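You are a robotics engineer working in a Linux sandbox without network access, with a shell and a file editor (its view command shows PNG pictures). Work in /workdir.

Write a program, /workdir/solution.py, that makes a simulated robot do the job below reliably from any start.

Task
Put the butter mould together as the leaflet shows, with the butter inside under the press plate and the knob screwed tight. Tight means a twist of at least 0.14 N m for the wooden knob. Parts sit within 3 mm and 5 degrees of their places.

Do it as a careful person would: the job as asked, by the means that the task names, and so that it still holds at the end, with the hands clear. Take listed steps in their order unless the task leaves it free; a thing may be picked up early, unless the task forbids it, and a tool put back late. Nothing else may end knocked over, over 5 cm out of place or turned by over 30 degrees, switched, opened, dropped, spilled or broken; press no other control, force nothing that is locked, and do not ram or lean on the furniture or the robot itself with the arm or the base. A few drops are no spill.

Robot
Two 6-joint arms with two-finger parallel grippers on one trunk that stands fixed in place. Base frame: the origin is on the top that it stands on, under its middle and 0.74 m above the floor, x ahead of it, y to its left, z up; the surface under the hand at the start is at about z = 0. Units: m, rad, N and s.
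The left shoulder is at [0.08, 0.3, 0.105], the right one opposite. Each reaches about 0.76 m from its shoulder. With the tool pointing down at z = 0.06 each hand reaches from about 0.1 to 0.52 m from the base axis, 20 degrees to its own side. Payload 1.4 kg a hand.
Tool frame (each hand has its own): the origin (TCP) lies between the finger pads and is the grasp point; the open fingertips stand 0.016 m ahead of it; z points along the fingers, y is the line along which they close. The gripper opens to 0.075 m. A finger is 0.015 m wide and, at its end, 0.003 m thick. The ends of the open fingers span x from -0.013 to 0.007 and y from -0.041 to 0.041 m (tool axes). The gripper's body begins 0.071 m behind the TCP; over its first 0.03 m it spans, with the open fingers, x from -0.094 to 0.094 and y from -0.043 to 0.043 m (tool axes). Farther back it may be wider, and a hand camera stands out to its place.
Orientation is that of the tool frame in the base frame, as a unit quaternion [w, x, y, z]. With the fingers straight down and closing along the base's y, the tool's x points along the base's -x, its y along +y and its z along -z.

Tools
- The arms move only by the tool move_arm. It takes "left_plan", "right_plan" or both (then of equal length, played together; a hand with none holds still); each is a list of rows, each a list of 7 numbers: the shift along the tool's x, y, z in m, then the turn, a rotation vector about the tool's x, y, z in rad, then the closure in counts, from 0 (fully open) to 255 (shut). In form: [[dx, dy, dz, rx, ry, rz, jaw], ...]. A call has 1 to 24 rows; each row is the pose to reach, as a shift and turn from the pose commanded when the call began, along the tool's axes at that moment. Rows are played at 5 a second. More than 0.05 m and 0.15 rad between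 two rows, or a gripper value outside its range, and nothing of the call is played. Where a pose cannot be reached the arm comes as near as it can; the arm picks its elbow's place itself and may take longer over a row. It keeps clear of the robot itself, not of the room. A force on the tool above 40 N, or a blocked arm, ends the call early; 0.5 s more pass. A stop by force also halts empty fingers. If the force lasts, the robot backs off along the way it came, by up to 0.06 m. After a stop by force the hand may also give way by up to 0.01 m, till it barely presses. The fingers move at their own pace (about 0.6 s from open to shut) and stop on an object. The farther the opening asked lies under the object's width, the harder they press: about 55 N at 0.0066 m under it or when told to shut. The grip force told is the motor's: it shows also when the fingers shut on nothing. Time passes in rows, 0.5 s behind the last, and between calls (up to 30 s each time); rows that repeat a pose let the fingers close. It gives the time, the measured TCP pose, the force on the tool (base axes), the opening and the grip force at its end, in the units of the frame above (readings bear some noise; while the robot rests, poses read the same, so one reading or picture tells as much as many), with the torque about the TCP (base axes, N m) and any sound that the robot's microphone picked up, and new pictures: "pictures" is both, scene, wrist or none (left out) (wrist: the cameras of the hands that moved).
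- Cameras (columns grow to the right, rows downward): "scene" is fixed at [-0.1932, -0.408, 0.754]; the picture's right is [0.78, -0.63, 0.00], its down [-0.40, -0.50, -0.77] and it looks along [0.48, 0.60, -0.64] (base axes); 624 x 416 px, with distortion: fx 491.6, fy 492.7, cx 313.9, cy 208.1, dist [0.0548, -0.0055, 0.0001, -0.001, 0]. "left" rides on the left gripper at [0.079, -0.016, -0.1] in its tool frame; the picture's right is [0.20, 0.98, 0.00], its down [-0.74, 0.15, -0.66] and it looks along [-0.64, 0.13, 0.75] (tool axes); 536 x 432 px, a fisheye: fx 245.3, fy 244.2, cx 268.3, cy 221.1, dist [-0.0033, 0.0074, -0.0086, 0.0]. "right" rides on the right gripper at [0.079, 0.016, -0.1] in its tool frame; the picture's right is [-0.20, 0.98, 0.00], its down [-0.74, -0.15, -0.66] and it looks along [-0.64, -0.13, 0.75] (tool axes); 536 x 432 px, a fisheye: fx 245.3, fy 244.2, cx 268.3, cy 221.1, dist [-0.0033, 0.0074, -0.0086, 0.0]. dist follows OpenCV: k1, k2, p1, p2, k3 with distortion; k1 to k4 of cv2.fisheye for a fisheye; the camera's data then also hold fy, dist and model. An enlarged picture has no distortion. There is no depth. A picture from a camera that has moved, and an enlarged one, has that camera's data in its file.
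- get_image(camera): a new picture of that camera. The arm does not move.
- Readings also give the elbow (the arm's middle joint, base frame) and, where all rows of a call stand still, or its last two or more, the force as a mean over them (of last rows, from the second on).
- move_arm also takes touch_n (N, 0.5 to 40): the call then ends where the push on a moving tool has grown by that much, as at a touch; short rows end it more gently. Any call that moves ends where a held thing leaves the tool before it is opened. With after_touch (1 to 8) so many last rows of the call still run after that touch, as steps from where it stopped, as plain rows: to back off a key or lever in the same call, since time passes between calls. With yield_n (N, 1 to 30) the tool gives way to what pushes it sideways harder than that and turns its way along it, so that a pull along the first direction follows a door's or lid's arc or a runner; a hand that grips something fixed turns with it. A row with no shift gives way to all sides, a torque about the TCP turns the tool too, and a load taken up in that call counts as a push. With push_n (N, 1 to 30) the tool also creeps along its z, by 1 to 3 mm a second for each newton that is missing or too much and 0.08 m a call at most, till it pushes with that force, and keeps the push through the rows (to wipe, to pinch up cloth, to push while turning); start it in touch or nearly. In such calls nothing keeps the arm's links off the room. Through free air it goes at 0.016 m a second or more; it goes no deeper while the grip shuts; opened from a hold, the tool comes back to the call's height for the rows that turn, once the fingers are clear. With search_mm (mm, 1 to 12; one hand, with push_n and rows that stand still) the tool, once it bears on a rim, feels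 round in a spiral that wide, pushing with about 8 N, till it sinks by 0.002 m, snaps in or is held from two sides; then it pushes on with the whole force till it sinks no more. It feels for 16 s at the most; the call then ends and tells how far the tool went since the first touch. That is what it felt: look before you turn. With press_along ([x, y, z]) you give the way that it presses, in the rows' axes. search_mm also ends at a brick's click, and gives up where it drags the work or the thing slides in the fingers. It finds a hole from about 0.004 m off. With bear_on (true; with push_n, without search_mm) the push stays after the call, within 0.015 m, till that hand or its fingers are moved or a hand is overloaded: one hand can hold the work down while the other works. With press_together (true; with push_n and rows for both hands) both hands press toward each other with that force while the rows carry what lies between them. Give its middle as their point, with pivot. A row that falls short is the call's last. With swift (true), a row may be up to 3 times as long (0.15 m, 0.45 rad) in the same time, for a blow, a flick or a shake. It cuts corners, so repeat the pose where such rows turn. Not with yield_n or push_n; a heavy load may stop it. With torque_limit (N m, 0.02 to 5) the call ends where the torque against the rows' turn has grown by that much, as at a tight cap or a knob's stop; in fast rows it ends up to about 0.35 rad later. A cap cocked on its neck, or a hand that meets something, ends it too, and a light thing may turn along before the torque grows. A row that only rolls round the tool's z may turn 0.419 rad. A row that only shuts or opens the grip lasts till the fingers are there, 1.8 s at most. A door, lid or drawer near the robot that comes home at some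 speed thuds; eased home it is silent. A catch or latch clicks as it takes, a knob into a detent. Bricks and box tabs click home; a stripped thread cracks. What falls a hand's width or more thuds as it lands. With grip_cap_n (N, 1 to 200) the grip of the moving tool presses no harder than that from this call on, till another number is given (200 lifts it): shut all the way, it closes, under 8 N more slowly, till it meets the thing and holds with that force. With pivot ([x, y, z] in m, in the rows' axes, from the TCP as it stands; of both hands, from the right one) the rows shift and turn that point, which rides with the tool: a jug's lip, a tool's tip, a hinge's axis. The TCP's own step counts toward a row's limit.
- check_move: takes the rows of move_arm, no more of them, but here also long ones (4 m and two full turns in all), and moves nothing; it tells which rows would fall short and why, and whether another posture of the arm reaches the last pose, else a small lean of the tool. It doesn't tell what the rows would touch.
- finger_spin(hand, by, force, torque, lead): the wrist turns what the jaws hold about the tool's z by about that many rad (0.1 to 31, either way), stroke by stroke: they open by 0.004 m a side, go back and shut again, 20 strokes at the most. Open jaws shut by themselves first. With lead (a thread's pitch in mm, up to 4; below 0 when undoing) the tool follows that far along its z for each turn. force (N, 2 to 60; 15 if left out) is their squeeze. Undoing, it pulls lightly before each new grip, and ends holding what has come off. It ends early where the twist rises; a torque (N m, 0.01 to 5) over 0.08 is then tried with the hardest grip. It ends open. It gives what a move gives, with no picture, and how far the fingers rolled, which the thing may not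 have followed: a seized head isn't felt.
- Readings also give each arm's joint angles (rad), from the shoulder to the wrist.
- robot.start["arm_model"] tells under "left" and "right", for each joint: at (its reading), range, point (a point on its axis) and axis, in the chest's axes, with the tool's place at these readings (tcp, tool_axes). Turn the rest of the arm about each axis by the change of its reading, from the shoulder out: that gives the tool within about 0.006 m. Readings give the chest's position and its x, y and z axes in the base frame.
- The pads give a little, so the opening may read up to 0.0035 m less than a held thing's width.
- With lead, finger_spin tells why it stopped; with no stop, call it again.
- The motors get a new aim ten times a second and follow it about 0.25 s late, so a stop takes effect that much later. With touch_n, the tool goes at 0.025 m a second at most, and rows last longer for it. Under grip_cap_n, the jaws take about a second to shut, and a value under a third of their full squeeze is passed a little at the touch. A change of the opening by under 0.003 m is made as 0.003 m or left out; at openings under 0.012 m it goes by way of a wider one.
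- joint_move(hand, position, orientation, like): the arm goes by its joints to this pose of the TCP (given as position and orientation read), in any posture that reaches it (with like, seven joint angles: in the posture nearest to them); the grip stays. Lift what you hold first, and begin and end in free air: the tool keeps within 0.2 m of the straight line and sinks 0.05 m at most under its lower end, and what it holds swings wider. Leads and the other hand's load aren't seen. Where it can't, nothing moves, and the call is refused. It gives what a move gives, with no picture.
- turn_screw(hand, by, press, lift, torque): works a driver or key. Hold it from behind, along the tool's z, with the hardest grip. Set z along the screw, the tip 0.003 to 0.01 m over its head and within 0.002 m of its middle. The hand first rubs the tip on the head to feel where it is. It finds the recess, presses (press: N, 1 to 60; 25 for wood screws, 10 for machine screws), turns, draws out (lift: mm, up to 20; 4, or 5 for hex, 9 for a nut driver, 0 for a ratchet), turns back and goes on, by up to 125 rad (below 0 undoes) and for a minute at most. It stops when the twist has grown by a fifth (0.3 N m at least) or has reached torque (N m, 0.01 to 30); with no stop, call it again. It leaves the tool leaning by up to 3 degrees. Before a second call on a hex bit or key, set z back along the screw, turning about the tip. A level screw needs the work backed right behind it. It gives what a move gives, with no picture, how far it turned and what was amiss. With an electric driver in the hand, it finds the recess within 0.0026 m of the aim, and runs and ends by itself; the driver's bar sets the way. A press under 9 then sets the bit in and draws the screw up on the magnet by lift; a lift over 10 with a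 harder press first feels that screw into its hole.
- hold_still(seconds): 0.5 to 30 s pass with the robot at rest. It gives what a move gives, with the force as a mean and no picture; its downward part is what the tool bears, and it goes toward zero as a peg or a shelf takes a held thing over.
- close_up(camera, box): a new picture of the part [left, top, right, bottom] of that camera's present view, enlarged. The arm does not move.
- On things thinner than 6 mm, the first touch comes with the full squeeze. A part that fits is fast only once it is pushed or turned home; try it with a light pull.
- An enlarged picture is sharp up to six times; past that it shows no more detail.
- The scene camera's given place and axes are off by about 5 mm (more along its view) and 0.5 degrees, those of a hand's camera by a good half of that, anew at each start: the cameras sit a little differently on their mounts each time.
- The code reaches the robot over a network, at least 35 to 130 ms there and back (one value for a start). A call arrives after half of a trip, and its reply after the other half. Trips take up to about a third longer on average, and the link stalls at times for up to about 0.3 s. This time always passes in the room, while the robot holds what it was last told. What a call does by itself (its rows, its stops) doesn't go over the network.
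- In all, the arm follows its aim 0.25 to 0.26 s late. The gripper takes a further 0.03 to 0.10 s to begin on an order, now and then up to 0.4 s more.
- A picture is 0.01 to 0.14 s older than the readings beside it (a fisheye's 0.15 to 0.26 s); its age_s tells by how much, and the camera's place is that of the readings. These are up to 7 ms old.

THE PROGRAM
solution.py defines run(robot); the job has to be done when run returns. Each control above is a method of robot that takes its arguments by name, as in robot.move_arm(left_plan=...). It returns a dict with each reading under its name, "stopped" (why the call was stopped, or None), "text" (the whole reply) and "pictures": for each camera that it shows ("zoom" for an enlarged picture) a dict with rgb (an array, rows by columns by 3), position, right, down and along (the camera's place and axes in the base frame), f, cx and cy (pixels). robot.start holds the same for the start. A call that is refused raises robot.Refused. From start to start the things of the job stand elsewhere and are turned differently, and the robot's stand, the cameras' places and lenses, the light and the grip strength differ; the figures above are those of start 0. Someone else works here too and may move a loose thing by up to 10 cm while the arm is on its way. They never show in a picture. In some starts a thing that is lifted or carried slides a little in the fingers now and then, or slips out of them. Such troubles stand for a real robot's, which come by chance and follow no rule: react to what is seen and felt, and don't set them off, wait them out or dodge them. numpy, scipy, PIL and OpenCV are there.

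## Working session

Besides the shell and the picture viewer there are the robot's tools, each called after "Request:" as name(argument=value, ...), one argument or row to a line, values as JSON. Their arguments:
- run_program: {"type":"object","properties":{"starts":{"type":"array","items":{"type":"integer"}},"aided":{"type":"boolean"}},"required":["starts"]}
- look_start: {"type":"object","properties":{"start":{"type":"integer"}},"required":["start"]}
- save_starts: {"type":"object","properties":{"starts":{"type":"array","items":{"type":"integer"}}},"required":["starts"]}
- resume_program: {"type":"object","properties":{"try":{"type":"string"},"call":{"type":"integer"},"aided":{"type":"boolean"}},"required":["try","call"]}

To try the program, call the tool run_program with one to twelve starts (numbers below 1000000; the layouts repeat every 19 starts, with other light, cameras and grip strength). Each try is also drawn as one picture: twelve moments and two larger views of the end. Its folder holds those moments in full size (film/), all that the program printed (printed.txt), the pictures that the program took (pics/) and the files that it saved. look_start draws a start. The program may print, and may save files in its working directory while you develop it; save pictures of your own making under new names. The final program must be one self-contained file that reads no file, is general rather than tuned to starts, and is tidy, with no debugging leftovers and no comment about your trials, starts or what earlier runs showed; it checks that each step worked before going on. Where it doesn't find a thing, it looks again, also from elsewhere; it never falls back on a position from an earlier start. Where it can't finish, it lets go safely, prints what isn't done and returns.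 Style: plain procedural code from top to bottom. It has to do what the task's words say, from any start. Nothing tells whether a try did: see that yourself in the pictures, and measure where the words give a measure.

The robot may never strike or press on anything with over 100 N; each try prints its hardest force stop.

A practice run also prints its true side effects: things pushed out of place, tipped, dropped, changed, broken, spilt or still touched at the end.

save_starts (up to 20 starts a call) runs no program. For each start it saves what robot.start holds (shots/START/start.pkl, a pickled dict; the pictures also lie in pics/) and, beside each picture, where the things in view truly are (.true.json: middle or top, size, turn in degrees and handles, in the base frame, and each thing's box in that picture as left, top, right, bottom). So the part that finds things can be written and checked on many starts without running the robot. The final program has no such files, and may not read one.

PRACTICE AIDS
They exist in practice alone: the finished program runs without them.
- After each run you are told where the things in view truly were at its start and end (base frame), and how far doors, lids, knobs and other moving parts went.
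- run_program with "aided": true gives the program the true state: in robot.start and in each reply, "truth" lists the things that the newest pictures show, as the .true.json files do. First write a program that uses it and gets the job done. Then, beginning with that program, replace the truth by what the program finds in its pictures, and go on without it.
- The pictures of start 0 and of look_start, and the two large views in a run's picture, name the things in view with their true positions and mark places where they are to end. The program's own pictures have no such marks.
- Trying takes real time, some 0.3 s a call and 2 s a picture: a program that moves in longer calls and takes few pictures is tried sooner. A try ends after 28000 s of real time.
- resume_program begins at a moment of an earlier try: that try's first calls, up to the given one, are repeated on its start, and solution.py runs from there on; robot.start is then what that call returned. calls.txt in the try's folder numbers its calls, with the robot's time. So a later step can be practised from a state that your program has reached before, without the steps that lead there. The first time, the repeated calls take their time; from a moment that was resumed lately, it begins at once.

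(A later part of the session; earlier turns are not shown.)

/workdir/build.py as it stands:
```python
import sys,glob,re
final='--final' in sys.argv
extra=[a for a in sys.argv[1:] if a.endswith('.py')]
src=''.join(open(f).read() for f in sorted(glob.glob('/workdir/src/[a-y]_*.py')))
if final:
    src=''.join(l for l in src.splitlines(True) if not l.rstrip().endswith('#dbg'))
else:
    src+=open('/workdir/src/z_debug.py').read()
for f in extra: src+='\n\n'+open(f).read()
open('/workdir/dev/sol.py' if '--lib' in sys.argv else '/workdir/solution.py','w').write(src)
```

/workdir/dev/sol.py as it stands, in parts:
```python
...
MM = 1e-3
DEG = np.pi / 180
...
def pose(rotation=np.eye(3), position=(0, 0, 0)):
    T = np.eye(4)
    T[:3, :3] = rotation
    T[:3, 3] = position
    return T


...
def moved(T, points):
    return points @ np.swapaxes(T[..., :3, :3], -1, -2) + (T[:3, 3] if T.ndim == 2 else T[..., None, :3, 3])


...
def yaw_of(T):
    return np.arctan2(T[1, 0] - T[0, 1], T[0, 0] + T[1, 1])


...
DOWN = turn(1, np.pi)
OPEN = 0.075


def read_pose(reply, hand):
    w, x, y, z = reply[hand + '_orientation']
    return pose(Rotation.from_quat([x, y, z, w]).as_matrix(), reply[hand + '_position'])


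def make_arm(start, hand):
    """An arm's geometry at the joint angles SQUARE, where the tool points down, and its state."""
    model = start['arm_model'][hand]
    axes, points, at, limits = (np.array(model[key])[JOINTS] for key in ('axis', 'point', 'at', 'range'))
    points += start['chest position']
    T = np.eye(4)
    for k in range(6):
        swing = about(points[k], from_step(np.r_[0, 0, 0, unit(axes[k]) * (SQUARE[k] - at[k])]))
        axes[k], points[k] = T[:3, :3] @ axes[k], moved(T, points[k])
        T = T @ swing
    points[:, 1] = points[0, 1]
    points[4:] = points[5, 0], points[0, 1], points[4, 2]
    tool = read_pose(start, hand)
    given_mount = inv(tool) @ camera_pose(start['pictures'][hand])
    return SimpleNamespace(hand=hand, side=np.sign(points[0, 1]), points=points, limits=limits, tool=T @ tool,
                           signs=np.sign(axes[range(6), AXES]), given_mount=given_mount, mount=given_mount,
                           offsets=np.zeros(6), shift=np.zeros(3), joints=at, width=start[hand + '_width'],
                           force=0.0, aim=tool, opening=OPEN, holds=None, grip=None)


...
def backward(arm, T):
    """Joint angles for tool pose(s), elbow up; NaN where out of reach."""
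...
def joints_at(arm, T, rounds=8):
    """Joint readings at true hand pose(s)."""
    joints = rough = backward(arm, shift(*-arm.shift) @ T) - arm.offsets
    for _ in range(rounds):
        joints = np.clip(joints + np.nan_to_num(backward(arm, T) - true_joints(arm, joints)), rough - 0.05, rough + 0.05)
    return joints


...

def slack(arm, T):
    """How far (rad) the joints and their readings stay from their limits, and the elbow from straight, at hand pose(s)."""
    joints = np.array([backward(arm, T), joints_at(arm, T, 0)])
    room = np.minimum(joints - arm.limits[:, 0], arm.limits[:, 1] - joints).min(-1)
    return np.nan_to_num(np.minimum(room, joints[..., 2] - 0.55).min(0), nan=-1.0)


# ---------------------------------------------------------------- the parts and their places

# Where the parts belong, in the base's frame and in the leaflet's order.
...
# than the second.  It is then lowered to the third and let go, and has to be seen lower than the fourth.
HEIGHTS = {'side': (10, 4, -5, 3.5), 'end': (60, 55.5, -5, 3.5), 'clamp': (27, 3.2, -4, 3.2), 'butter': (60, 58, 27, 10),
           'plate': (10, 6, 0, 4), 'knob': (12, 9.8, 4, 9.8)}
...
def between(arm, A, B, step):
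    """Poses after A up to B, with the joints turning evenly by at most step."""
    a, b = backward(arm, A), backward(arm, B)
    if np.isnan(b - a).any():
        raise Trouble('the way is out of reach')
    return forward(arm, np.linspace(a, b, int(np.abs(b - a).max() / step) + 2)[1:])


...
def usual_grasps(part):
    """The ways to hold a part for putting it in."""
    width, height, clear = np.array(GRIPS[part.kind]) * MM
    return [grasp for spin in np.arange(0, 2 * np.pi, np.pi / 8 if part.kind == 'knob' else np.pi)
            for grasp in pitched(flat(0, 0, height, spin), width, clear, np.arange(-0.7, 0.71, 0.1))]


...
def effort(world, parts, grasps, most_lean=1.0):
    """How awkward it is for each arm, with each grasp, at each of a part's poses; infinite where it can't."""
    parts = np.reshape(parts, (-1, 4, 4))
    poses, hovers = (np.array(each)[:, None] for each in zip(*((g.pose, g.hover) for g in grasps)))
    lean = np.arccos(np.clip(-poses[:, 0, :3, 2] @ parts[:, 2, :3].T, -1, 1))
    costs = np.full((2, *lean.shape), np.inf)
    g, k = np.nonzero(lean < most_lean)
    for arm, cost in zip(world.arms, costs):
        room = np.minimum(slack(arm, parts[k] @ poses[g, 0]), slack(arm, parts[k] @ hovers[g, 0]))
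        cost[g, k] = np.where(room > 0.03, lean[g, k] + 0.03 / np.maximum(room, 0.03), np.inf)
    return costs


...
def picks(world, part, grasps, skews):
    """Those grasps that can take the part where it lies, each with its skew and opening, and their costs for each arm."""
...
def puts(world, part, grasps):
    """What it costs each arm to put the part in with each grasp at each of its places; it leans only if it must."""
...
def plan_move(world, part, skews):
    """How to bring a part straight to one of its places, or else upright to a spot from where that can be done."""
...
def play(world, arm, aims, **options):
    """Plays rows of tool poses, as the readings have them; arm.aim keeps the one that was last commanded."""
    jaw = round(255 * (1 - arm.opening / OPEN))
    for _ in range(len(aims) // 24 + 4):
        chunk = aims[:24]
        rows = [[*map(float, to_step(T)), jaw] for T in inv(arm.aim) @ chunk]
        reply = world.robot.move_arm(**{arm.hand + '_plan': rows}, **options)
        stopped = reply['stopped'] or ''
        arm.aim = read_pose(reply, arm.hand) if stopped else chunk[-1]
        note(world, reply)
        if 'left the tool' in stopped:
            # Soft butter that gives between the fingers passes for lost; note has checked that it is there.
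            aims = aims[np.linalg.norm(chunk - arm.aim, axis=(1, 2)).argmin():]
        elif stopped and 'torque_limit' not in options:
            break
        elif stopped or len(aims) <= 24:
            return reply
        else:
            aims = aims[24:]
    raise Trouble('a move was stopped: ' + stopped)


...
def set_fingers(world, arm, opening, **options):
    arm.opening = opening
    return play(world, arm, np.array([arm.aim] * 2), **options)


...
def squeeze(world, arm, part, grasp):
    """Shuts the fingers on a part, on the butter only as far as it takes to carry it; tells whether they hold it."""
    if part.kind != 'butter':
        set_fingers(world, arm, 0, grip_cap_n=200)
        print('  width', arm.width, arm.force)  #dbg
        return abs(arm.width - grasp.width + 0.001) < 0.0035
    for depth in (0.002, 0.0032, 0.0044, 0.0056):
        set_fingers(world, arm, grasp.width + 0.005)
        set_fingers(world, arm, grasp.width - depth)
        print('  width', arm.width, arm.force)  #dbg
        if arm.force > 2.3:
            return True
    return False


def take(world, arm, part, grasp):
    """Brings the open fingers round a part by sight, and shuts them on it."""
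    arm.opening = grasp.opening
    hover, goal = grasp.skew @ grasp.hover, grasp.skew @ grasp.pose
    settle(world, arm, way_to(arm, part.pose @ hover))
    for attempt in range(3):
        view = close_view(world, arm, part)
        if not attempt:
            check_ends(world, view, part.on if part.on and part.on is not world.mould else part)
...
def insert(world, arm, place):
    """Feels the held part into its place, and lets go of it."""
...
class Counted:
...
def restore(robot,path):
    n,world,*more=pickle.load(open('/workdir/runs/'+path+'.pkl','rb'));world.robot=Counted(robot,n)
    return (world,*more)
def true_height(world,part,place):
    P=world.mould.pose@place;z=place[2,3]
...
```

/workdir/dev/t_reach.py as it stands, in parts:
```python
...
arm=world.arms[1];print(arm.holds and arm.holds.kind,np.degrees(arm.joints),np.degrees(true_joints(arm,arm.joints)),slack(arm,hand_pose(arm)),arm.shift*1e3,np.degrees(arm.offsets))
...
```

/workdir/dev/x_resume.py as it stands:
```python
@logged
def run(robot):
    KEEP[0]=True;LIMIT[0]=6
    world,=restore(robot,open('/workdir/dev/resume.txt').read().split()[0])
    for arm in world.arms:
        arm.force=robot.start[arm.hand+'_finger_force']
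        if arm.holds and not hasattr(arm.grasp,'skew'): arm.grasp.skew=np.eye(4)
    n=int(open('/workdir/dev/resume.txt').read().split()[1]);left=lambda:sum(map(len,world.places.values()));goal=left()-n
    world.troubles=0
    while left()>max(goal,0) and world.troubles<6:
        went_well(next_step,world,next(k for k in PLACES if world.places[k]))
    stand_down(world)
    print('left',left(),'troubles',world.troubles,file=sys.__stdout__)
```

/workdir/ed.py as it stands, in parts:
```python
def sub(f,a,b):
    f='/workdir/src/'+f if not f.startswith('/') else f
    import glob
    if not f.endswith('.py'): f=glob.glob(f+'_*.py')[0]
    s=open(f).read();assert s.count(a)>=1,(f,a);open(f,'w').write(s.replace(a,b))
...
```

```bash
cd /workdir; cat dev/t_pick.py; cat dev/lay.py; cat ed.py; ls dev
```

```text
import sys;sys.path.insert(0,'/workdir/dev')
from sol import *
import sol,pickle
sys.modules['__main__'].__dict__.update({k:v for k,v in sol.__dict__.items() if not k.startswith('__')})
n,world=pickle.load(open('/workdir/runs/'+sys.argv[1]+'.pkl','rb'))
part=next(t for t in world.things if t.kind==sys.argv[2])
print(part.pose.round(3).tolist())
for name,gs in (('usual',usual_grasps(part)),('all',all_grasps(part))):
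    c=effort(world,part.pose,gs)[...,0];print(name,len(gs),np.isfinite(c).sum(1))
    if name=='usual':
        for arm in world.arms[:1]:
            for g in gs[::2]:
                print(np.round(slack(arm,part.pose@g.pose),2),np.round(slack(arm,part.pose@g.hover),2),np.degrees(backward(arm,part.pose@g.hover)))
    for g in np.nonzero(np.isfinite(c).any(0))[0][:20]:
        gr=gs[g];print('  ',gr.width,[round(clearance(sweep(part.pose,gr),hand_points(min(OPEN,gr.width+r)),obstacles(world,part)+[(part.shape,part.pose)],-0.003)*1e3,1) for r in (.02,.008)])
print(np.degrees(world.arms[0].limits).T)
from sol import *
import pickle,sys,os,json
KIND={'mould base':'base','side holder':'side holder','end holder':'end holder','mould clamp':'clamp','butter block':'butter','press plate':'plate','wooden knob':'knob','mould side':'side','mould end':'end','butter dish':'dish'}
def tpose(t):
    k=KIND[t['name']];return flat(t['centre'][0],t['centre'][1],t['centre'][2]-t['size'][2]/2,(t['yaw']+(90 if k in('end','clamp','end holder') else 0))*DEG)
def truths(i,both=True):
    T=[]
    for j in ((i%19,i%19+19) if both else (i,)):
      for c in ('scene','left','right'):
        for t in json.load(open(f'/workdir/shots/{j}/pics/000_{c}.true.json'))['things']:
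            if t['name'] in KIND and not any(u['name']==t['name'] and np.linalg.norm(np.subtract(u['centre'],t['centre']))<.03 for u in T): T.append(t)
    return T
SHAPES.setdefault('dish',joined_boxes([(-80,80,-50,50,0,4)],'white'))
def true_world(i):
    s=pickle.load(open(f'/workdir/shots/{i}/start.pkl','rb'))
    return SimpleNamespace(arms=[make_arm(s,h) for h in HANDS],things=[SimpleNamespace(kind=KIND[t['name']],shape=SHAPES[KIND[t['name']]],pose=tpose(t)) for t in truths(i)])
def load_survey(i):
    import glob
    s,V,sc=pickle.load(open(sorted(glob.glob(f'/workdir/runs/*_start{i}/log.pkl'))[-1],'rb'))
    w=SimpleNamespace(arms=[make_arm(s,h) for h in HANDS],things=[]);A=dict(zip(HANDS,w.arms))
    views=[posed({'pictures':[p],'arm':A[h],'joints':q,'screens':[(hand_shape(.075),None)]}) for h,q,p in V]
    for a in w.arms:
        own=[v for v in views if v['arm'] is a];a.table=table_tint(own);a.tips=find_finger_tips(a,own);a.lens=own[0]['pictures'][0]
    return w,views
def err(thing,i):
    k={'sides':'side holder','ends':'end holder'}.get(thing.kind,thing.kind)
    T=min((tpose(t) for t in truths(i) if KIND[t['name']]==k),key=lambda T:np.linalg.norm(T[:2,3]-thing.pose[:2,3]))
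    return np.r_[(thing.pose-T)[:2,3]*1e3,((yaw_of(thing.pose)-yaw_of(T))/DEG+90)%180-90 if k!='knob' else 0]
def sub(f,a,b):
    f='/workdir/src/'+f if not f.startswith('/') else f
    import glob
    if not f.endswith('.py'): f=glob.glob(f+'_*.py')[0]
    s=open(f).read();assert s.count(a)>=1,(f,a);open(f,'w').write(s.replace(a,b))
def between(f,a,b,new):
    import glob
    f=glob.glob('/workdir/src/'+f+'_*.py')[0];s=open(f).read();i=s.index(a);j=s.index(b,i) if b else len(s);open(f,'w').write(s[:i]+new+s[j:])
__pycache__
cal0.pkl
cal1.pkl
cal2.pkl
cal3.pkl
cal4.pkl
cal5.pkl
cal6.pkl
cal7.pkl
cal8.pkl
cal9.pkl
chaos.txt
colours.pkl
f0.txt
f1.txt
fit17.pkl
fit7.pkl
fit8.pkl
k0.py
kin.pkl
lay.py
lint.py
mont.py
nudge0.pkl
nudge1.pkl
o1.txt
o2.txt
pres0.pkl
pres1.pkl
resume.txt
self.npy
slide0.pkl
slide1.pkl
sol.py
sum.sh
t1.py
t10.py
t11.py
t12.py
t13.py
t14.py
t15.py
t16.py
t17.py
t2.py
t3.py
t4.py
t5.py
t6.py
t7.py
t8.py
t9.py
t_a.py
t_b.py
t_b4.py
t_butter.py
t_disc.py
t_flip.py
t_fric.py
t_insp.py
t_meet.py
t_mem.py
t_nudge.py
t_pick.py
t_pres.py
t_pres2.py
t_rad.py
t_rad2.py
t_rad3.py
t_reach.py
t_seek.py
t_self.py
t_self2.py
t_self3.py
t_slide.py
t_survey.py
t_survey2.py
t_worn.py
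v0.py
v1.py
v2.py
x_a.py
x_b4.py
x_b5.py
x_butter.py
x_butter2.py
x_butter3.py
x_chaos.py
x_collect.py
x_fric.py
x_knob.py
x_knob2.py
x_knob3.py
x_resume.py
x_self.py
x_side.py
x_stall.py
x_stats.py
x_trials.py
```

```bash
cd /workdir; cat dev/x_b4.py dev/t_b4.py; ls runs/048_start33 | head; head -30 runs/048_start33/printed.txt | cut -c1-200; for s in 31 32 33 34 35 37; do grep -a -A14 'CHECKPOINT butter1' runs/040_start$s/full.txt | grep -a 'pick\|width\|load' | cut -c1-170; done
```

```text
H='right'
def run(robot):
    aim=[read_pose(robot.start,H)];home=aim[0];T=[robot.start['clock']];log=[]
    def mv(rows,ops,**k):
        jaws=[round(255*(1-op/OPEN)) for op in ops]
        r=robot.move_arm(**{H+'_plan':[[*map(float,to_step(inv(aim[0])@X)),jaw] for X,jaw in zip(rows,jaws)]},**k)
        aim[0]=read_pose(r,H) if r['stopped'] else rows[-1]
        log.append((75*(1-jaws[-1]/255),r[H+'_width']*1e3,r[H+'_finger_force'],r['clock']-T[0],len(rows),bool(r['stopped'])));T[0]=r['clock']
        return r
    def g(op,n=2,**k): return mv([home]*n,[op]*n,**k)
    rng=np.random.default_rng(0);w0=49.6
    for k,depth in enumerate([3.1]*200+[3.7]*200):
        r=g((w0+rng.uniform(6,22))*1e-3)
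        op=(w0-depth)*1e-3;g(op)
        r=mv([shift(z=z*(k%8==0))@home for z in (.004,.008,.004,0,0)],[op]*5)
        w,f=r[H+'_width']*1e3,r[H+'_finger_force']
        if f<1: w0=min(w0,w+.3)-.1
    np.save('log.npy',np.array(log));g(.06)
import numpy as np,sys,glob
L=np.load(sorted(glob.glob('/workdir/runs/*/log.npy'))[-1]).reshape(-1,3,6);cuts=list(map(int,sys.argv[1:]))
w0=L[:,2,1]+L[:,2,2]/3
for a,b in zip(cuts,cuts[1:]):
    S=L[a:b];print(a,b,'F pct',np.percentile(S[:,2,2],[0,5,25,50,75,95,100]).round(1),'t',np.percentile(S[:,1,3],[50,95,100]).round(1),'stars',S[:,1:,5].sum(0),'w0',[round(np.median(w0[k:k+10]),1) for k in range(a,b,25)])
    odd=[k for k in range(a,b) if L[k,1:,2].max()>8 or L[k,1:,2].min()<2.5]
    print('  odd',len(odd),' '.join('%d:%.1f/%.1f,%.1f/%.1f'%(k,*L[k,1,1:3],*L[k,2,1:3]) for k in odd[:8]))
calls.txt
film
film.png
log.npy
printed.txt
solution.py
pick butter left pitch 0.5 width 0.05 
  width 0.0482 3.4
  load 0.52  [ 0.2  1.1 -1.   0.2 -1.7  0.1] mould 0.48 0.39 off [13.   0.3 67.3 -1.4 -0.6 -0.3] [('true 65', 2)]
  load 0.55  [-0.2  1.2 -1.   0.1 -1.6  0.1] mould 0.50 0.44 off [ 6.2 -2.9 57.  -0.2 -2.4  0.4] [('true 54', 3)]
  load 0.51  [ 0.6  1.1 -0.7  0.2 -2.3  0.2] mould 0.56 0.50 off [ 0.8  0.3 65.6 -0.1  0.6 -0.4] [('true 66', 1)]
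  load 0.57  [-0.3  1.2 -1.1  0.1 -1.5  0.1] mould 0.50 0.43 off [-0.1 -1.2 53.7  0.4 -1.1  0.3] [('true 52', 2)]
pick butter right pitch 0.1 width 0.05 
  width 0.0485 3.4
  load 0.62  [-1.7 -0.6  2.1  0.1  0.4  0.1] mould 0.54 0.42 off [-0.9 -2.9 63.5  0.6  0.9 -0.5] [('true 63', 2)]
  load 0.63  [-1.7 -0.6  2.2  0.1  0.4  0. ] mould 0.54 0.41 off [-1.   1.4 60.   0.5  1.   0.4] [('true 60', 2)]
  load 0.60  [-2.  -0.6  2.6  0.2  1.   0.1] mould 0.52 0.44 off [-0.6  0.7 65.  -0.1  1.   0.2] [('true 68', 1)]
  load 0.59  [-1.6 -0.5  2.1  0.1  0.3  0. ] mould 0.55 0.49 off [-1.2 -0.1 51.6  0.1 -0.1 -0.5] [('true 53', 1)]
pick butter right pitch 0.2 width 0.05 
  width 0.0486 2.9
pick butter left pitch 0.4 width 0.05 
  width 0.0484 3.3
  load 0.53  [-1.5  1.   0.4  0.2 -1.8  0.2] mould 0.52 0.38 off [ 2.7  4.2 64.9  0.4 -0.9 -1.1] [('true 66', 2)]
  load 0.54  [-1.4  1.1  0.2  0.2 -1.8  0.2] mould 0.52 0.37 off [ 5.4  0.3 61.7  0.5 -1.   0.2] [('true 62', 2)]
  load 0.53  [-1.4  1.1  0.4  0.4 -1.7  0.1] mould 0.51 0.37 off [ 1.8  0.4 63.9  0.3 -0.5  0. ] [('true 65', 1)]
  load 0.59  [-1.8  1.1  0.5  0.  -2.1  0.1] mould 0.52 0.39 off [-1.1 -1.4 53.6 -0.3  0.6  0.1] [('true 56', 1)]
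pick butter right pitch 0.1 width 0.05 
  width 0.0474 7.0
  load 0.61  [-1.4 -0.8  3.7  0.2  0.6 -0.3] mould 0.53 0.46 off [-0.5  2.7 60.1  0.7 -1.5 -0.3] [('true 65', 1)]
  load 0.57  [-1.4 -0.8  3.7  0.3  0.6 -0.2] mould 0.51 0.47 off [ 0.3  1.3 60.9  0.8 -0.8  0.1] [('true 66', 1)]
  load 0.51  [ 1.4 -0.7  1.1 -0.2 -3.6 -0.8] mould 0.58 0.53 off [ 0.6 -0.7 67.5 -0.5  3.7  0.7] [('true 70', 1)]
  load 0.52  [ 0.9 -0.7  1.5  0.1 -2.9 -0.7] mould 0.55 0.51 off [-2.1  0.  67.   0.2  0.3 -0.4] [('true 69', 2)]
  load 0.45  [ 0.3 -0.3  1.1 -0.  -1.6 -0.3] mould 0.54 0.49 off [ 0.9 -0.1 53.6 -0.2 -1.1 -0.4] [('true 54', 3)]
pick butter left pitch 0.3 width 0.05 
  width 0.0485 2.9
  load 0.54  [-1.6  1.  -1.8  0.5 -0.5  0.3] mould 0.55 0.43 off [ 3.  -4.  66.8 -0.4  1.1 -0. ] [('true 66', 1)]
  load 0.52  [-1.7  1.  -1.6  0.5 -0.3  0.2] mould 0.53 0.44 off [ 2.1 -3.2 61.5 -0.8 -1.2  0. ] [('true 59', 2)]
  load 0.55  [-1.5  0.9 -1.8  0.5 -0.7  0.3] mould 0.54 0.39 off [ 0.2  0.1 66.2  0.1  0.1 -0.1] [('true 66', 1)]
  load 0.53  [-2.   0.9 -1.7  0.3 -0.7  0.2] mould 0.52 0.39 off [-0.5 -1.2 51.7 -0.3 -0.1  0.3] [('true 51', 2)]
```

```bash
cd /workdir; python3 - <<'EOF'
import numpy as np
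np.set_printoptions(suppress=True,linewidth=200,precision=1)
L=np.load('runs/048_start33/log.npy').reshape(-1,3,6)
for k in list(range(14))+list(range(198,220)): print(k,L[k,1,:4],L[k,2,:4])
EOF
```

```text
0 [46.5 46.9  8.4  1.4] [46.5 46.9  8.2  1.6]
1 [46.5 46.9  8.   1.3] [46.5 46.9  8.1  1.6]
2 [46.5 46.9  8.6  1. ] [46.5 46.9  8.9  1.5]
3 [46.5 47.3  7.7  1.4] [46.5 47.3  7.9  1.6]
4 [46.5 47.3  6.1  1.1] [46.5 47.3  7.   1.6]
5 [46.5 47.3  6.   1.1] [46.5 47.3  5.9  1.6]
6 [46.5 47.6  5.9  1.2] [46.5 47.6  5.6  1.6]
7 [46.5 47.6  5.7  1.2] [46.5 47.6  6.   1.6]
8 [46.5 47.6  5.7  1.1] [46.5 47.6  5.9  1.7]
9 [46.5 47.6  5.6  1.4] [46.5 47.6  5.6  1.6]
10 [46.5 47.6  5.4  1.2] [46.5 47.6  5.6  1.5]
11 [46.5 47.6  5.6  1.2] [46.5 47.6  5.7  1.5]
12 [46.5 47.6  5.5  1.2] [46.5 47.6  5.   1.6]
13 [46.5 47.6  5.4  1.2] [46.5 47.6  5.2  1.5]
198 [46.5 47.6  5.8  1.2] [46.5 47.6  5.3  1.6]
199 [46.5 47.6  5.4  1.1] [46.5 47.6  5.3  1.6]
200 [45.9 47.3  7.5  1.2] [45.9 47.3  7.1  1.5]
201 [45.9 47.3  6.4  1.2] [45.9 47.3  6.4  1.6]
202 [45.9 46.9  7.6  1.4] [45.9 46.9  8.9  1.6]
203 [45.9 47.3  7.2  1.1] [45.9 47.3  7.   1.6]
204 [45.9 46.2  4.6  1.3] [45.9 46.6  5.1  1.6]
205 [45.9 46.2  5.2  1.2] [45.9 46.2  4.6  1.5]
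206 [45.9 46.2  5.9  1.2] [45.9 46.2  5.3  1.5]
207 [45.9 46.2  5.6  1. ] [45.9 46.2  5.3  1.6]
208 [45.9 45.9  8.   1. ] [45.9 45.6  8.1  1.6]
209 [45.9 46.6  4.7  1.1] [45.9 46.6  5.3  1.6]
210 [45.9 46.6  5.3  1.2] [45.9 46.6  4.9  1.6]
211 [45.9 46.6  5.1  1.2] [45.9 46.6  4.9  1.6]
212 [45.9 46.2  5.6  1.1] [45.9 46.2  5.1  1.6]
213 [45.9 46.2  5.3  1.2] [45.9 46.2  5.4  1.5]
214 [45.9 45.6  0.   1.1] [45.9 45.6  0.   1.6]
215 [42.1 42.2  2.6  1.2] [42.1 42.2  2.4  1.6]
216 [42.1 42.5  1.4  1.1] [42.1 42.5  2.5  1.6]
217 [42.1 41.1  5.8  1.4] [42.1 41.1  5.8  1.6]
218 [42.1 42.5  2.2  1.1] [42.1 42.5  2.   1.6]
219 [42.1 41.1  5.7  1.4] [42.1 41.1  4.8  1.5]
```

```bash
cd /workdir; cp -r src src_ctx9; python3 - <<'EOF'
from ed import *
between('g','''    for depth in (0.002, 0.0032''','''def take(''','''    for depth in (0.0032, 0.0047, 0.0062):
        set_fingers(world, arm, grasp.width - depth)
        print('  width', arm.width, arm.force)  #dbg
        if arm.force > 3:
            return True
        set_fingers(world, arm, grasp.opening)
    return False


''')
sub('d',"'butter': (60, 58, 27, 10),","'butter': (60, 58, 34, 10),")
sub('c',"""OPEN = 0.075
""","""OPEN = 0.075
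BULK = np.array([(0.082, 0, -0.096, 0.105), (-0.031, 0, -0.053, 0.148)])  # balls round a hand that its shoulder stays out of
""")
sub('c',"force=0.0, aim=tool, opening=OPEN, holds=None, grip=None)","force=0.0, aim=tool, opening=OPEN, holds=None, grip=None, barred=np.empty((0, 6)))")
between('c','def slack',None,'''def slack(arm, T):
    """How far (rad) the joints and their readings stay from their limits, and from awkward postures, at hand pose(s)."""
    joints = np.array([backward(arm, T), joints_at(arm, T, 0)])
    room = np.minimum(joints - arm.limits[:, 0], arm.limits[:, 1] - joints).min(-1)
    bend = joints[..., 2] - 0.55
    barred = abs(joints[..., None, :] - arm.barred).max(-1).min(-1, initial=1) - 0.15
    gap = (np.linalg.norm(moved(T, BULK[:, :3]) - arm.points[0], axis=-1) - BULK[:, 3]).min(-1)
    return np.nan_to_num(np.minimum(np.min([room, bend, barred], (0, 1)), 5 * gap), nan=-1.0)
''')
sub('e',"""        stopped = reply['stopped'] or ''
        arm.aim""","""        stopped = reply['stopped'] or ''
        shortfall = np.linalg.norm((read_pose(reply, arm.hand) - chunk[-1])[:3, 3])
        if 'out of reach' in reply['text']: print('REACH %.1f' % (shortfall / MM), [l for l in reply['text'].splitlines() if 'out of reach' in l])  #dbg
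        if not stopped and 'meet the robot' in reply['text'] and shortfall > 0.006:
            arm.barred, stopped = np.vstack([arm.barred, backward(arm, chunk[-1])]), 'the arm would meet the robot'
        arm.aim""")
sub('z',"world.robot=Counted(robot,n)\n","world.robot=Counted(robot,n)\n    for a in world.arms: a.barred=getattr(a,'barred',np.empty((0,6)))\n")
EOF
grep -n 'def moved' -A6 src/a_shapes.py; python3 build.py --lib; cat > dev/t_plan36.py <<'EOF'
import sys;sys.path.insert(0,'/workdir/dev')
from sol import *
import sol,pickle,glob
for f in sorted(glob.glob('/workdir/runs/040_*/[a-j,l-s]*[12].pkl'))+sorted(glob.glob('/workdir/runs/040_*/knob1.pkl')):
    n,world=pickle.load(open(f,'rb'))
    for a in world.arms: a.barred=np.empty((0,6))
    kind=f.split('/')[-1][:-5]
    part=next(t for t in world.things if t.kind==kind)
    res=[]
    for B in (sol.BULK.copy(),sol.BULK*(1,1,1,0)):
        old=sol.BULK;sol.BULK=B
        try: p=plan_move(world,part,[0])
        except Trouble as e: p=None
        sol.BULK=old
        res.append(p and (p.arm.hand,'%.1f'%np.arccos(-.9999*(part.pose@p.grasp.pose)[2,2]),'direct' if p.place is not None else 'relay'))
    if res[0]!=res[1]: print(f[-22:],part.pose[:2,3]*1e3,res)
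EOF
time python3 dev/t_plan36.py
```

```text
63:def moved(T, points):
64-    return points @ np.swapaxes(T[..., :3, :3], -1, -2) + (T[:3, 3] if T.ndim == 2 else T[..., None, :3, 3])
65-
66-
67-def from_step(step):
68-    """Pose from a shift and a rotation vector."""
69-    return pose(Rotation.from_rotvec(step[3:]).as_matrix(), step[:3])
040_start34/clamp1.pkl [332.7  47.4] [None, ('left', '0.0', 'direct')]
real	0m27.176s
user	0m28.686s
sys	0m0.532s
```

```bash
cd /workdir; cat > dev/t_plan36.py <<'EOF'
import sys;sys.path.insert(0,'/workdir/dev')
from sol import *
import sol,pickle,glob
np.set_printoptions(precision=2)
for f in ('040_start34/clamp1.pkl','040_start36/clamp1.pkl'):
    n,world=pickle.load(open('/workdir/runs/'+f,'rb'))
    for a in world.arms: a.barred=np.empty((0,6))
    part=next(t for t in world.things if t.kind=='clamp')
    print(f,part.pose[:3,3]*1e3,yaw_of(part.pose)/DEG,world.mould.pose[:3,3]*1e3,yaw_of(world.mould.pose)/DEG,part.on is not None,part.lost)
    for B in (sol.BULK.copy(),sol.BULK*(1,1,1,0)):
        old=sol.BULK;sol.BULK=B
        g,c=picks(world,part,usual_grasps(part),[0]);print(len(g),c)
        if g: print(puts(world,part,g).min(2))
        p=plan_move(world,part,[0])
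        if p: print(p.arm.hand,(part.pose@p.grasp.pose)[:3,2],p.place is not None)
        sol.BULK=old
EOF
python3 dev/t_plan36.py; grep -a -B12 -A12 'CHECKPOINT clamp1' runs/040_start34/full.txt | cut -c1-170
```

```text
040_start34/clamp1.pkl [332.73  47.42   0.  ] 157.6813260409177 [254.65 280.26   1.85] 162.04137011034695 False False
20 [[ inf  inf  inf  inf  inf  inf  inf  inf  inf  inf  inf 1.24 1.14 1.04 0.94 0.84 0.76 0.67 0.61 0.82]
 [1.45 0.96 0.77 0.63 0.71 0.8  0.89 0.98 1.08 1.17 1.27 1.28 1.18 1.09 1.   0.91 0.82 0.75 0.7  0.94]]
pick clamp left pitch 0.0 width 0.014 
  refit clamp 0.49 0.27 299 [-1.4  0.6  1.3  0.4 -0.1  0.1]
  alike ['73']
  refit clamp 0.50 0.14 300 [-0.3  0.2 -1.   0.2 -0.3  0.1]
  short [-0.5 -0.4  2.1  0.2  0.4 -0.1]  then [ 0.1 -0.3  2.4  0.2  0.3 -0.1] skew 0.0
  width 0.013 58.8
  load 0.60  [-0.5  0.9  0.8  0.8  0.   0. ] mould 0.54 0.48 off [ 5.5 -0.9 49.4  0.3  7.1 -0.6] [('true 44', 7)]
  load 0.62  [-0.5  0.9  0.7  0.7  0.  -0. ] mould 0.55 0.47 off [ 2.8 -0.1 42.6  0.2  6.9 -0. ] [('true 37', 7)]
  load 0.57  [-0.6  0.8  1.   0.4  0.  -0. ] mould 0.56 0.47 off [ 0.1  0.2 -1.  -0.  -0.1  0.1] [('true 0', 0)]
TRIAL clamp True -0.9 [ 0.1  0.2 -1.  -0.  -0.1  0.1] [('true 0', 0)]
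 mould 0.57 0.47
INSPECT clamp 0.57 229 -1.2 [ 0.1  0.2 -1.3 -0.4 -0.   0.1] [('true 0', 0)]
CHECKPOINT clamp1 175
pick clamp left pitch 0.0 width 0.014 
  refit clamp 0.47 0.31 298 [-0.4  0.   2.1  0.7  0.1  0.3]
  alike ['65']
  refit clamp 0.45 0.12 302 [-0.5 -0.1 -0.7  0.  -0.7  0. ]
  short [-1.2  0.1  1.5  0.1  1.  -0.3]  then [-1.2  0.1  1.5  0.1  1.  -0.3] skew 0.0
  width 0.013 59.0
  load 0.58 SLID(0.47) [-0.9  0.7  1.3 -0.4  0.7  0. ] mould 0.60 0.54 off [ 3.5  0.5 48.4  5.6  7.5  0.5] [('true 41', 10)]
  load 0.59  [-0.9  0.7  1.4 -0.3  0.6  0. ] mould 0.58 0.52 off [ 4.2 -1.3 41.8  1.6  7.3 -0. ] [('true 35', 8)]
  load 0.60  [-1.   0.8  1.4 -0.2  0.7 -0. ] mould 0.59 0.49 off [ 0.5  0.6 -1.   0.  -0.7  0. ] [('true 0', 0)]
TRIAL clamp True -0.3 [ 0.5  0.6 -1.   0.  -0.7  0. ] [('true 0', 0)]
 mould 0.64 0.55
INSPECT clamp 0.59 235 -1.2 [ 0.1  0.5 -1.4  0.2  0.1 -0. ] [('true 0', 0)]Traceback (most recent call last):
  File "/workdir/dev/t_plan36.py", line 13, in <module>
    if g: print(puts(world,part,g).min(2))
                ~~~~^^^^^^^^^^^^^^
  File "/workdir/dev/sol.py", line 936, in puts
    raise Trouble(f'neither hand reaches the place of the {part.kind}')
sol.Trouble: neither hand reaches the place of the clamp
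```

```bash
cd /workdir; python3 - <<'EOF'
from ed import *
between('c','def slack',None,'''def slack(arm, T):
    """How far (rad) the joints stay from their limits, a straight elbow and barred postures, at hand pose(s)."""
    joints = np.array([backward(arm, T), joints_at(arm, T, 0)])
    room = np.minimum(joints - arm.limits[:, 0], arm.limits[:, 1] - joints).min(-1)
    apart = abs(joints[..., None, :] - arm.barred).max(-1).min(-1, initial=1) - 0.08
    return np.nan_to_num(np.min([room, joints[..., 2] - 0.55, apart], (0, 1)), nan=-1.0)


def crowding(arm, T):
    """How far the shoulder lies within two balls round the hand, where the robot may refuse to go."""
    centres, radii = np.array([(0.082, 0, -0.096), (-0.031, 0, -0.053)]), (0.12, 0.16)
    return (radii - np.linalg.norm(moved(T, centres) - arm.points[0], axis=-1)).max(-1, initial=0)
''')
sub('c',"BULK = np.array([(0.082, 0, -0.096, 0.105), (-0.031, 0, -0.053, 0.148)])  # balls round a hand that its shoulder stays out of\n","")
sub('d',"""        room = np.minimum(slack(arm, parts[k] @ poses[g, 0]), slack(arm, parts[k] @ hovers[g, 0]))
        cost[g, k] = np.where(room > 0.03, lean[g, k] + 0.03 / np.maximum(room, 0.03), np.inf)""","""        hands = parts[k] @ poses[g, 0]
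        room = np.minimum(slack(arm, hands), slack(arm, parts[k] @ hovers[g, 0]))
        awkward = lean[g, k] + 0.03 / np.maximum(room, 0.03) + (60 * crowding(arm, hands)) ** 2
        cost[g, k] = np.where(room > 0.03, awkward, np.inf)""")
EOF
python3 build.py --lib; sed -i 's/for B in (sol.BULK.copy(),sol.BULK\*(1,1,1,0)):/for B in (0,):/; /sol.BULK/d' dev/t_plan36.py; python3 dev/t_plan36.py; cat dev/t_reach.py | head -40
```

```text
040_start34/clamp1.pkl [332.73  47.42   0.  ] 157.6813260409177 [254.65 280.26   1.85] 162.04137011034695 False False
20 [[ inf  inf  inf  inf  inf  inf  inf  inf  inf  inf  inf 1.24 1.13 1.03 0.94 0.84 0.76 0.67 0.61 0.82]
 [1.45 0.96 0.77 0.63 0.71 0.8  0.89 0.98 1.08 1.17 1.27 1.28 1.18 1.09 1.   0.91 0.82 0.75 0.7  0.94]]
[[ inf  inf 3.2  2.59  inf  inf  inf  inf  inf  inf  inf  inf  inf  inf  inf  inf  inf 3.2  2.59  inf]
 [ inf  inf  inf  inf  inf  inf  inf  inf  inf  inf  inf  inf  inf  inf  inf  inf  inf  inf  inf  inf]]
left [ 0. -0. -1.] True
040_start36/clamp1.pkl [ 188.92 -421.79    0.  ] -2.154560689391076 [296.93  13.29   1.91] 24.465326595107527 False False
20 [[ inf  inf  inf  inf  inf  inf  inf  inf  inf  inf  inf  inf  inf  inf  inf  inf  inf  inf  inf  inf]
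 [1.31 1.19 1.06 0.96 0.86 0.76 0.67 0.58 0.69 0.81 0.93 1.08 1.29 1.85 2.02 1.81 2.26 2.79 3.32 3.79]]
[[1.44 1.25 1.06 0.88 0.71 0.56 0.5  1.6   inf  inf  inf  inf  inf  inf  inf  inf  inf  inf  inf  inf]
 [2.03 2.68  inf  inf  inf  inf  inf  inf  inf  inf  inf  inf  inf 2.17  inf  inf  inf  inf 2.17 1.9 ]]
right [ 0.64 -0.02 -0.76] True
import sys;sys.path.insert(0,'/workdir/dev')
from sol import *
import sol,pickle
sys.modules['__main__'].__dict__.update({k:v for k,v in sol.__dict__.items() if not k.startswith('__')})
n,world=pickle.load(open('/workdir/runs/032_start16/trouble610.pkl','rb'))
arm=world.arms[1];print(arm.holds and arm.holds.kind,np.degrees(arm.joints),np.degrees(true_joints(arm,arm.joints)),slack(arm,hand_pose(arm)),arm.shift*1e3,np.degrees(arm.offsets))
T=lifted(arm,hand_pose(arm),.02);print(mmdeg(inv(hand_pose(arm))@T),slack(arm,T),np.degrees(joints_at(arm,T)))
W=way_to(arm,station(arm,*REST));print(np.degrees(joints_at(arm,W))[:8],np.degrees(backward(arm,W))[:8])
for k in range(9): print(k,np.degrees(joints_at(arm,hand_pose(arm),k)))
print('---');J=joints_at(arm,W);bad=np.isnan(J).any(1)|(abs(J-arm.limits.mean(1))>np.ptp(arm.limits,axis=1)/2+.02).any(1);print(np.nonzero(bad))
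for k in (0,1,2,3,5,8,12,20): print(k,np.degrees(joints_at(arm,W[6],k)))
print(slack(arm,W).round(2).tolist())
for T in free_spots(world,arm.holds)[0][:5]:
    try: J=joints_at(arm,way_to(arm,shift(z=.02)@T@inv(arm.grip)));print(np.isnan(J).any(1).nonzero(),np.degrees(J[:,3].max()))
    except Trouble as e: print(e)
```

```bash
cd /workdir; echo "040_start36/clamp1 2" > dev/resume.txt; python3 build.py dev/x_resume.py; grep -a CHECKPOINT runs/040_start33/full.txt | head -8
```

```text
CHECKPOINT side2 35
CHECKPOINT side1 63
CHECKPOINT end2 95
CHECKPOINT end1 123
CHECKPOINT clamp2 153
CHECKPOINT clamp1 180
CHECKPOINT butter1 212
CHECKPOINT trouble225 225
```

Request:
resume_program(
  try="040_start36",
  call=241,
  aided=true,
)

```text
start 36: the program ran to its end; ended at 592 s after 68 calls; force stops 0; side effects: none; picture: runs/051_start36/film.png
truly, at the start (base frame, m): mould base middle [0.3, 0.012, 0.011], turned -156.0 degrees; mould side middle [0.231, 0.3, 0.045], turned 114.0 degrees; mould end middle [0.452, 0.262, 0.04], turned -84.0 degrees; mould clamp middle [0.193, -0.159, 0.02], turned -81.0 degrees; mould side middle [0.286, 0.324, 0.045], turned 114.0 degrees; mould end middle [0.458, 0.202, 0.04], turned -84.0 degrees; mould clamp middle [0.191, -0.422, 0.02], turned 88.0 degrees; butter block middle [0.458, -0.221, 0.029], turned -90.0 degrees; press plate middle [0.477, -0.381, 0.016], turned -20.0 degrees; wooden knob middle [0.291, -0.146, 0.019], turned 57.0 degrees; end holder middle [0.455, 0.232, 0.012], turned -84.0 degrees; butter dish middle [0.458, -0.221, 0.005], turned -90.0 degrees; side holder middle [0.259, 0.312, 0.012], turned -66.0 degrees; leaflet middle [0.667, -0.058, 0.133], turned -94.0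 degrees; scrubbing brush middle [0.71, 0.473, 0.042], turned -96.0 degrees
truly, at the end (base frame, m): mould base middle [0.299, 0.012, 0.011], turned -156.0 degrees; mould side middle [0.313, -0.02, 0.047], turned 25.0 degrees; mould end middle [0.359, 0.04, 0.052], turned -156.0 degrees; mould clamp middle [0.221, -0.023, 0.072], turned 24.0 degrees; mould side middle [0.285, 0.044, 0.047], turned -155.0 degrees; mould end middle [0.238, -0.015, 0.052], turned -156.0 degrees; mould clamp middle [0.377, 0.048, 0.072], turned 24.0 degrees; butter block middle [0.296, 0.012, 0.047], turned -156.0 degrees; press plate middle [0.477, -0.381, 0.016], turned -20.0 degrees; wooden knob middle [0.291, -0.146, 0.019], turned 57.0 degrees; side holder middle [0.259, 0.312, 0.012], turned -66.0 degrees; end holder middle [0.455, 0.232, 0.012], turned -84.0 degrees; butter dish middle [0.458, -0.221, 0.005], turned -90.0 degrees
left 2 troubles 1
```

```bash
cd /workdir; cut -c1-220 runs/051_start36/full.txt; echo "040_start31/butter1 1" > dev/resume.txt
```

```text
pick clamp right pitch 0.7 width 0.014 
  refit clamp 0.46 0.23 285 [ 1.6 -0.1  0.7 -0.5  0.   0.1]
  alike ['59']
REACH 7.4 ["right hand out of reach, approached as far as the arm can: row 6 (row 6: the arm would meet the robot's body; short by 0.005 m and 0.0 rad)"]
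Trouble: a move was stopped: the arm would meet the robot.
CHECKPOINT trouble246 246
pick clamp right pitch 0.6 width 0.014 
  refit clamp 0.49 0.07 261 [ 1.3 -1.5 -5.6 -0.9  0.1 -0. ]
  refit clamp 0.49 0.20 273 [-2.8  2.2  7.2  1.1 -0.2  0.2]
  short [ 5.4  0.3 -5.  -0.8 -0.  -0.8]  then [ 5.4  0.3 -5.  -0.8 -0.  -0.8] skew 0.0
  width 0.0132 59.3
  load 0.48 SLID(0.44) [ 5.9  0.7 -5.2 -0.1 -0.4  0. ] mould 0.70 0.60 off [-0.9  0.5 47.1 -0.6 -7.7 -0. ] [('true 41', 7)]
  load 0.51 SLID(0.48) [ 5.8  0.8 -5.2 -0.  -0.1  0.1] mould 0.71 0.59 off [-4.  -0.8 39.8 -0.2 -7.1  0.1] [('true 35', 7)]
  load 0.45  [ 7.5 -0.1 -0.4  0.5 -4.9  0. ] mould 0.66 0.58 off [-2.1 -0.2 -1.7  0.1 -4.3  0.5] [('true 3', 1)]
TRIAL clamp True 2.5 [-2.1 -0.2 -1.7  0.1 -4.3  0.5] [('true 3', 1)]
 mould 0.72 0.58
INSPECT clamp 0.41 201 -4.2 [ 0.   0.3 -4.3 -0.2 -0.1 -0.2] [('true 0', 0)]
pick butter right pitch 0.2 width 0.05 
  refit butter 0.56 0.46 278 [1.  0.8 0.2 0.7 0.1 0. ]
  alike ['86']
  refit butter 0.59 0.38 249 [ 0.5 -0.5 -0.9 -0.4 -0.4  0. ]
  short [ 1.2  0.8  1.7  0.4 -0.2  0.1]  then [ 1.2  0.8  1.7  0.4 -0.2  0.1] skew 0.0
   [call 283 move_arm: stopped in row 2 (right hand): the held thing left the tool; the commanded pose is now the measured one | []]
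  width 0.0467 9.2
  load 0.49 SLID(0.51) [ 2.5  0.1  3.6  0.4 -3.5  0. ] mould 0.47 0.35 off [-1.5  0.5 66.6 -0.8 -3.1  0.1] [('true 69', 1)]
  load 0.53  [-0.   0.1  6.1  0.4  0.9 -0. ] mould 0.47 0.40 off [-1.7 -1.4 57.3 -0.7  5.1 -0.1] [('true 58', 4)]
  load 0.52  [ 0.2 -0.1  5.7  0.4  0.5  0.1] mould 0.46 0.34 off [-0.6 -0.6 65.3 -0.   0.2 -0. ] [('true 70', 0)]
  load 0.55  [-0.1 -0.   4.8  0.2 -0.5  0.1] mould 0.37 0.23 off [ 0.4  1.1 50.   0.2 -0.7  0. ] [('true 54', 0)]
TRIAL butter True 50.8 [ 0.4  1.1 50.   0.2 -0.7  0. ] [('true 54', 0)]
 mould 0.52 0.35
INSPECT butter 0.45 174 -2.3 [ 0.1  0.9 -2.6 -0.   0.2 -0.3] [('true 0', 0)]
```

Request:
resume_program(
  try="040_start31",
  call=214,
  aided=true,
)

```text
start 31: the program ran to its end; ended at 435 s after 34 calls; force stops 0; side effects: none; picture: runs/052_start31/film.png
truly, at the start (base frame, m): mould base middle [0.302, 0.15, 0.011], turned -17.0 degrees; mould side middle [0.209, 0.387, 0.045], turned 116.0 degrees; mould end middle [0.448, 0.383, 0.04], turned -124.0 degrees; mould clamp middle [0.238, -0.182, 0.02], turned -126.0 degrees; mould side middle [0.263, 0.413, 0.045], turned 116.0 degrees; mould end middle [0.415, 0.334, 0.04], turned -124.0 degrees; mould clamp middle [0.352, -0.345, 0.02], turned 33.0 degrees; butter block middle [0.437, -0.082, 0.029], turned -63.0 degrees; press plate middle [0.472, -0.365, 0.016], turned -133.0 degrees; wooden knob middle [0.296, -0.047, 0.019], turned -130.0 degrees; side holder middle [0.236, 0.4, 0.012], turned -64.0 degrees; butter dish middle [0.437, -0.082, 0.005], turned -63.0 degrees; end holder middle [0.431, 0.359, 0.012], turned -124.0 degrees
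truly, at the end (base frame, m): mould base middle [0.302, 0.15, 0.011], turned -17.0 degrees; mould side middle [0.292, 0.117, 0.047], turned -17.0 degrees; mould end middle [0.239, 0.17, 0.052], turned 163.0 degrees; mould clamp middle [0.22, 0.176, 0.072], turned -17.0 degrees; mould side middle [0.312, 0.184, 0.047], turned 163.0 degrees; mould end middle [0.365, 0.132, 0.052], turned 163.0 degrees; mould clamp middle [0.385, 0.126, 0.072], turned 163.0 degrees; butter block middle [0.3, 0.152, 0.047], turned -17.0 degrees; press plate middle [0.472, -0.365, 0.016], turned -133.0 degrees; wooden knob middle [0.296, -0.047, 0.019], turned -130.0 degrees; side holder middle [0.236, 0.4, 0.012], turned -64.0 degrees; end holder middle [0.433, 0.361, 0.012], turned -124.0 degrees
left 2 troubles 0
```

```bash
cd /workdir; cut -c1-220 runs/052_start31/full.txt; echo "040_start37/butter1 1" > dev/resume.txt
```

```text
pick butter left pitch 0.5 width 0.05 
  refit butter 0.56 0.44 267 [-1.2  1.3  3.8  0.3  0.1 -0.3]
  alike ['83']
  refit butter 0.58 0.43 260 [-0.4 -0.8 -0.1 -0.2  0.8  0.2]
  short [-1.1 -1.1 -2.8 -0.2 -1.2 -0.3]  then [-1.1 -1.1 -2.8 -0.2 -1.2 -0.3] skew 0.0
  width 0.0479 4.5
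  load 0.56 SLID(0.50) [-2.1  1.3 -0.1  0.1 -2.3 -0. ] mould 0.48 0.42 off [10.2 -1.7 61.7 -1.4 -1.4 -0.6] [('true 59', 3)]
  load 0.57  [-2.2  1.3 -0.3  0.1 -2.2 -0. ] mould 0.49 0.41 off [ 5.7 -3.5 57.4 -0.5 -2.  -0.1] [('true 55', 3)]
  load 0.48  [-0.6  1.3 -0.9  0.4 -2.8  0.2] mould 0.57 0.50 off [ 1.   0.  64.9  0.2  0.1 -0.3] [('true 65', 1)]
  load 0.56  [-2.2  1.3 -0.2  0.1 -2.2 -0.1] mould 0.49 0.44 off [-1.3 -0.7 51.4  0.  -0.6  0.3] [('true 51', 1)]
TRIAL butter True 52.0 [-1.3 -0.7 51.4  0.  -0.6  0.3] [('true 51', 1)]
 mould 0.59 0.50
INSPECT butter 0.68 148 0.8 [ 0.1 -0.2 -0.1 -0.5 -0.7  0.1] [('true 0', 0)]
```

Request:
resume_program(
  try="040_start37",
  call=224,
  aided=true,
)

```text
start 37: the program ran to its end; ended at 440 s after 31 calls; force stops 0; side effects: none; picture: runs/053_start37/film.png
truly, at the start (base frame, m): mould base middle [0.221, 0.122, 0.011], turned 178.0 degrees; mould side middle [0.222, 0.458, 0.045], turned 83.0 degrees; mould end middle [0.443, 0.473, 0.04], turned -94.0 degrees; mould clamp middle [0.231, -0.015, 0.02], turned -89.0 degrees; mould side middle [0.282, 0.451, 0.045], turned 83.0 degrees; mould end middle [0.44, 0.413, 0.04], turned -94.0 degrees; mould clamp middle [0.515, -0.086, 0.02], turned -176.0 degrees; butter block middle [0.426, -0.033, 0.029], turned -86.0 degrees; press plate middle [0.267, -0.14, 0.016], turned -128.0 degrees; wooden knob middle [0.57, -0.161, 0.019], turned -100.0 degrees; side holder middle [0.252, 0.455, 0.012], turned -97.0 degrees; butter dish middle [0.426, -0.033, 0.005], turned -86.0 degrees; end holder middle [0.441, 0.443, 0.012], turned -94.0 degrees
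truly, at the end (base frame, m): mould base middle [0.221, 0.122, 0.011], turned 178.0 degrees; mould side middle [0.221, 0.157, 0.047], turned 178.0 degrees; mould end middle [0.154, 0.124, 0.052], turned 178.0 degrees; mould clamp middle [0.306, 0.12, 0.072], turned 178.0 degrees; mould side middle [0.219, 0.087, 0.047], turned -2.0 degrees; mould end middle [0.287, 0.12, 0.052], turned 178.0 degrees; mould clamp middle [0.135, 0.124, 0.072], turned 178.0 degrees; butter block middle [0.218, 0.122, 0.047], turned -2.0 degrees; press plate middle [0.267, -0.14, 0.016], turned -128.0 degrees; wooden knob middle [0.57, -0.161, 0.019], turned -100.0 degrees; side holder middle [0.252, 0.455, 0.012], turned -97.0 degrees; end holder middle [0.441, 0.443, 0.012], turned -94.0 degrees
left 2 troubles 0
```

```bash
cd /workdir; cut -c1-220 runs/053_start37/full.txt
```

```text
pick butter left pitch 0.3 width 0.05 
  refit butter 0.58 0.46 247 [-2.6 -0.3  0.9  0.4  1.6 -0.2]
  alike ['81']
  refit butter 0.51 0.37 275 [ 0.6 -1.   1.  -0.1 -1.3  0.1]
  short [-2.3  0.9 -3.5 -0.4  0.8  0.1]  then [-2.3  0.9 -3.5 -0.4  0.8  0.1] skew 0.0
  width 0.0478 4.4
  load 0.47  [-0.9  1.1 -1.   1.2 -0.4  0. ] mould 0.56 0.44 off [ 3.1 -3.  66.3  0.5  0.8 -0.1] [('true 66', 1)]
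  load 0.46  [-1.   1.1 -0.6  1.1 -0.3  0.1] mould 0.55 0.41 off [ 2.1 -2.1 62.  -0.8 -0.6 -0. ] [('true 60', 3)]
  load 0.46  [-1.2  1.2 -0.2  0.8 -0.   0.1] mould 0.56 0.40 off [ 1.  -0.4 65.1 -0.5 -0.7 -0. ] [('true 65', 2)]
  load 0.51  [-1.8  1.1 -0.5  0.3 -0.8  0.2] mould 0.51 0.35 off [-2.2 -1.9 51.3 -0.7  0.8  0.3] [('true 51', 1)]
TRIAL butter True 52.4 [-2.2 -1.9 51.3 -0.7  0.8  0.3] [('true 51', 1)]
 mould 0.57 0.42
INSPECT butter 0.59 164 0.1 [ 0.2 -0.2 -0.5 -0.4 -0.4 -0.2] [('true 0', 0)]
```

```bash
cd /workdir; sed -i 's/\[3.1\]\*200+\[3.7\]\*200/[3.1]*150+[2.83]*150/' dev/x_b4.py; python3 build.py dev/x_b4.py; sed -n 278,286p runs/051_start36/calls.txt
```

```text
278 547.8 s get_image
279 547.9 s close_up
280 550.9 s move_arm
281 550.9 s get_image
282 551.0 s close_up
283 552.9 s move_arm
284 553.9 s move_arm
285 555.6 s move_arm
286 559.0 s move_arm
```

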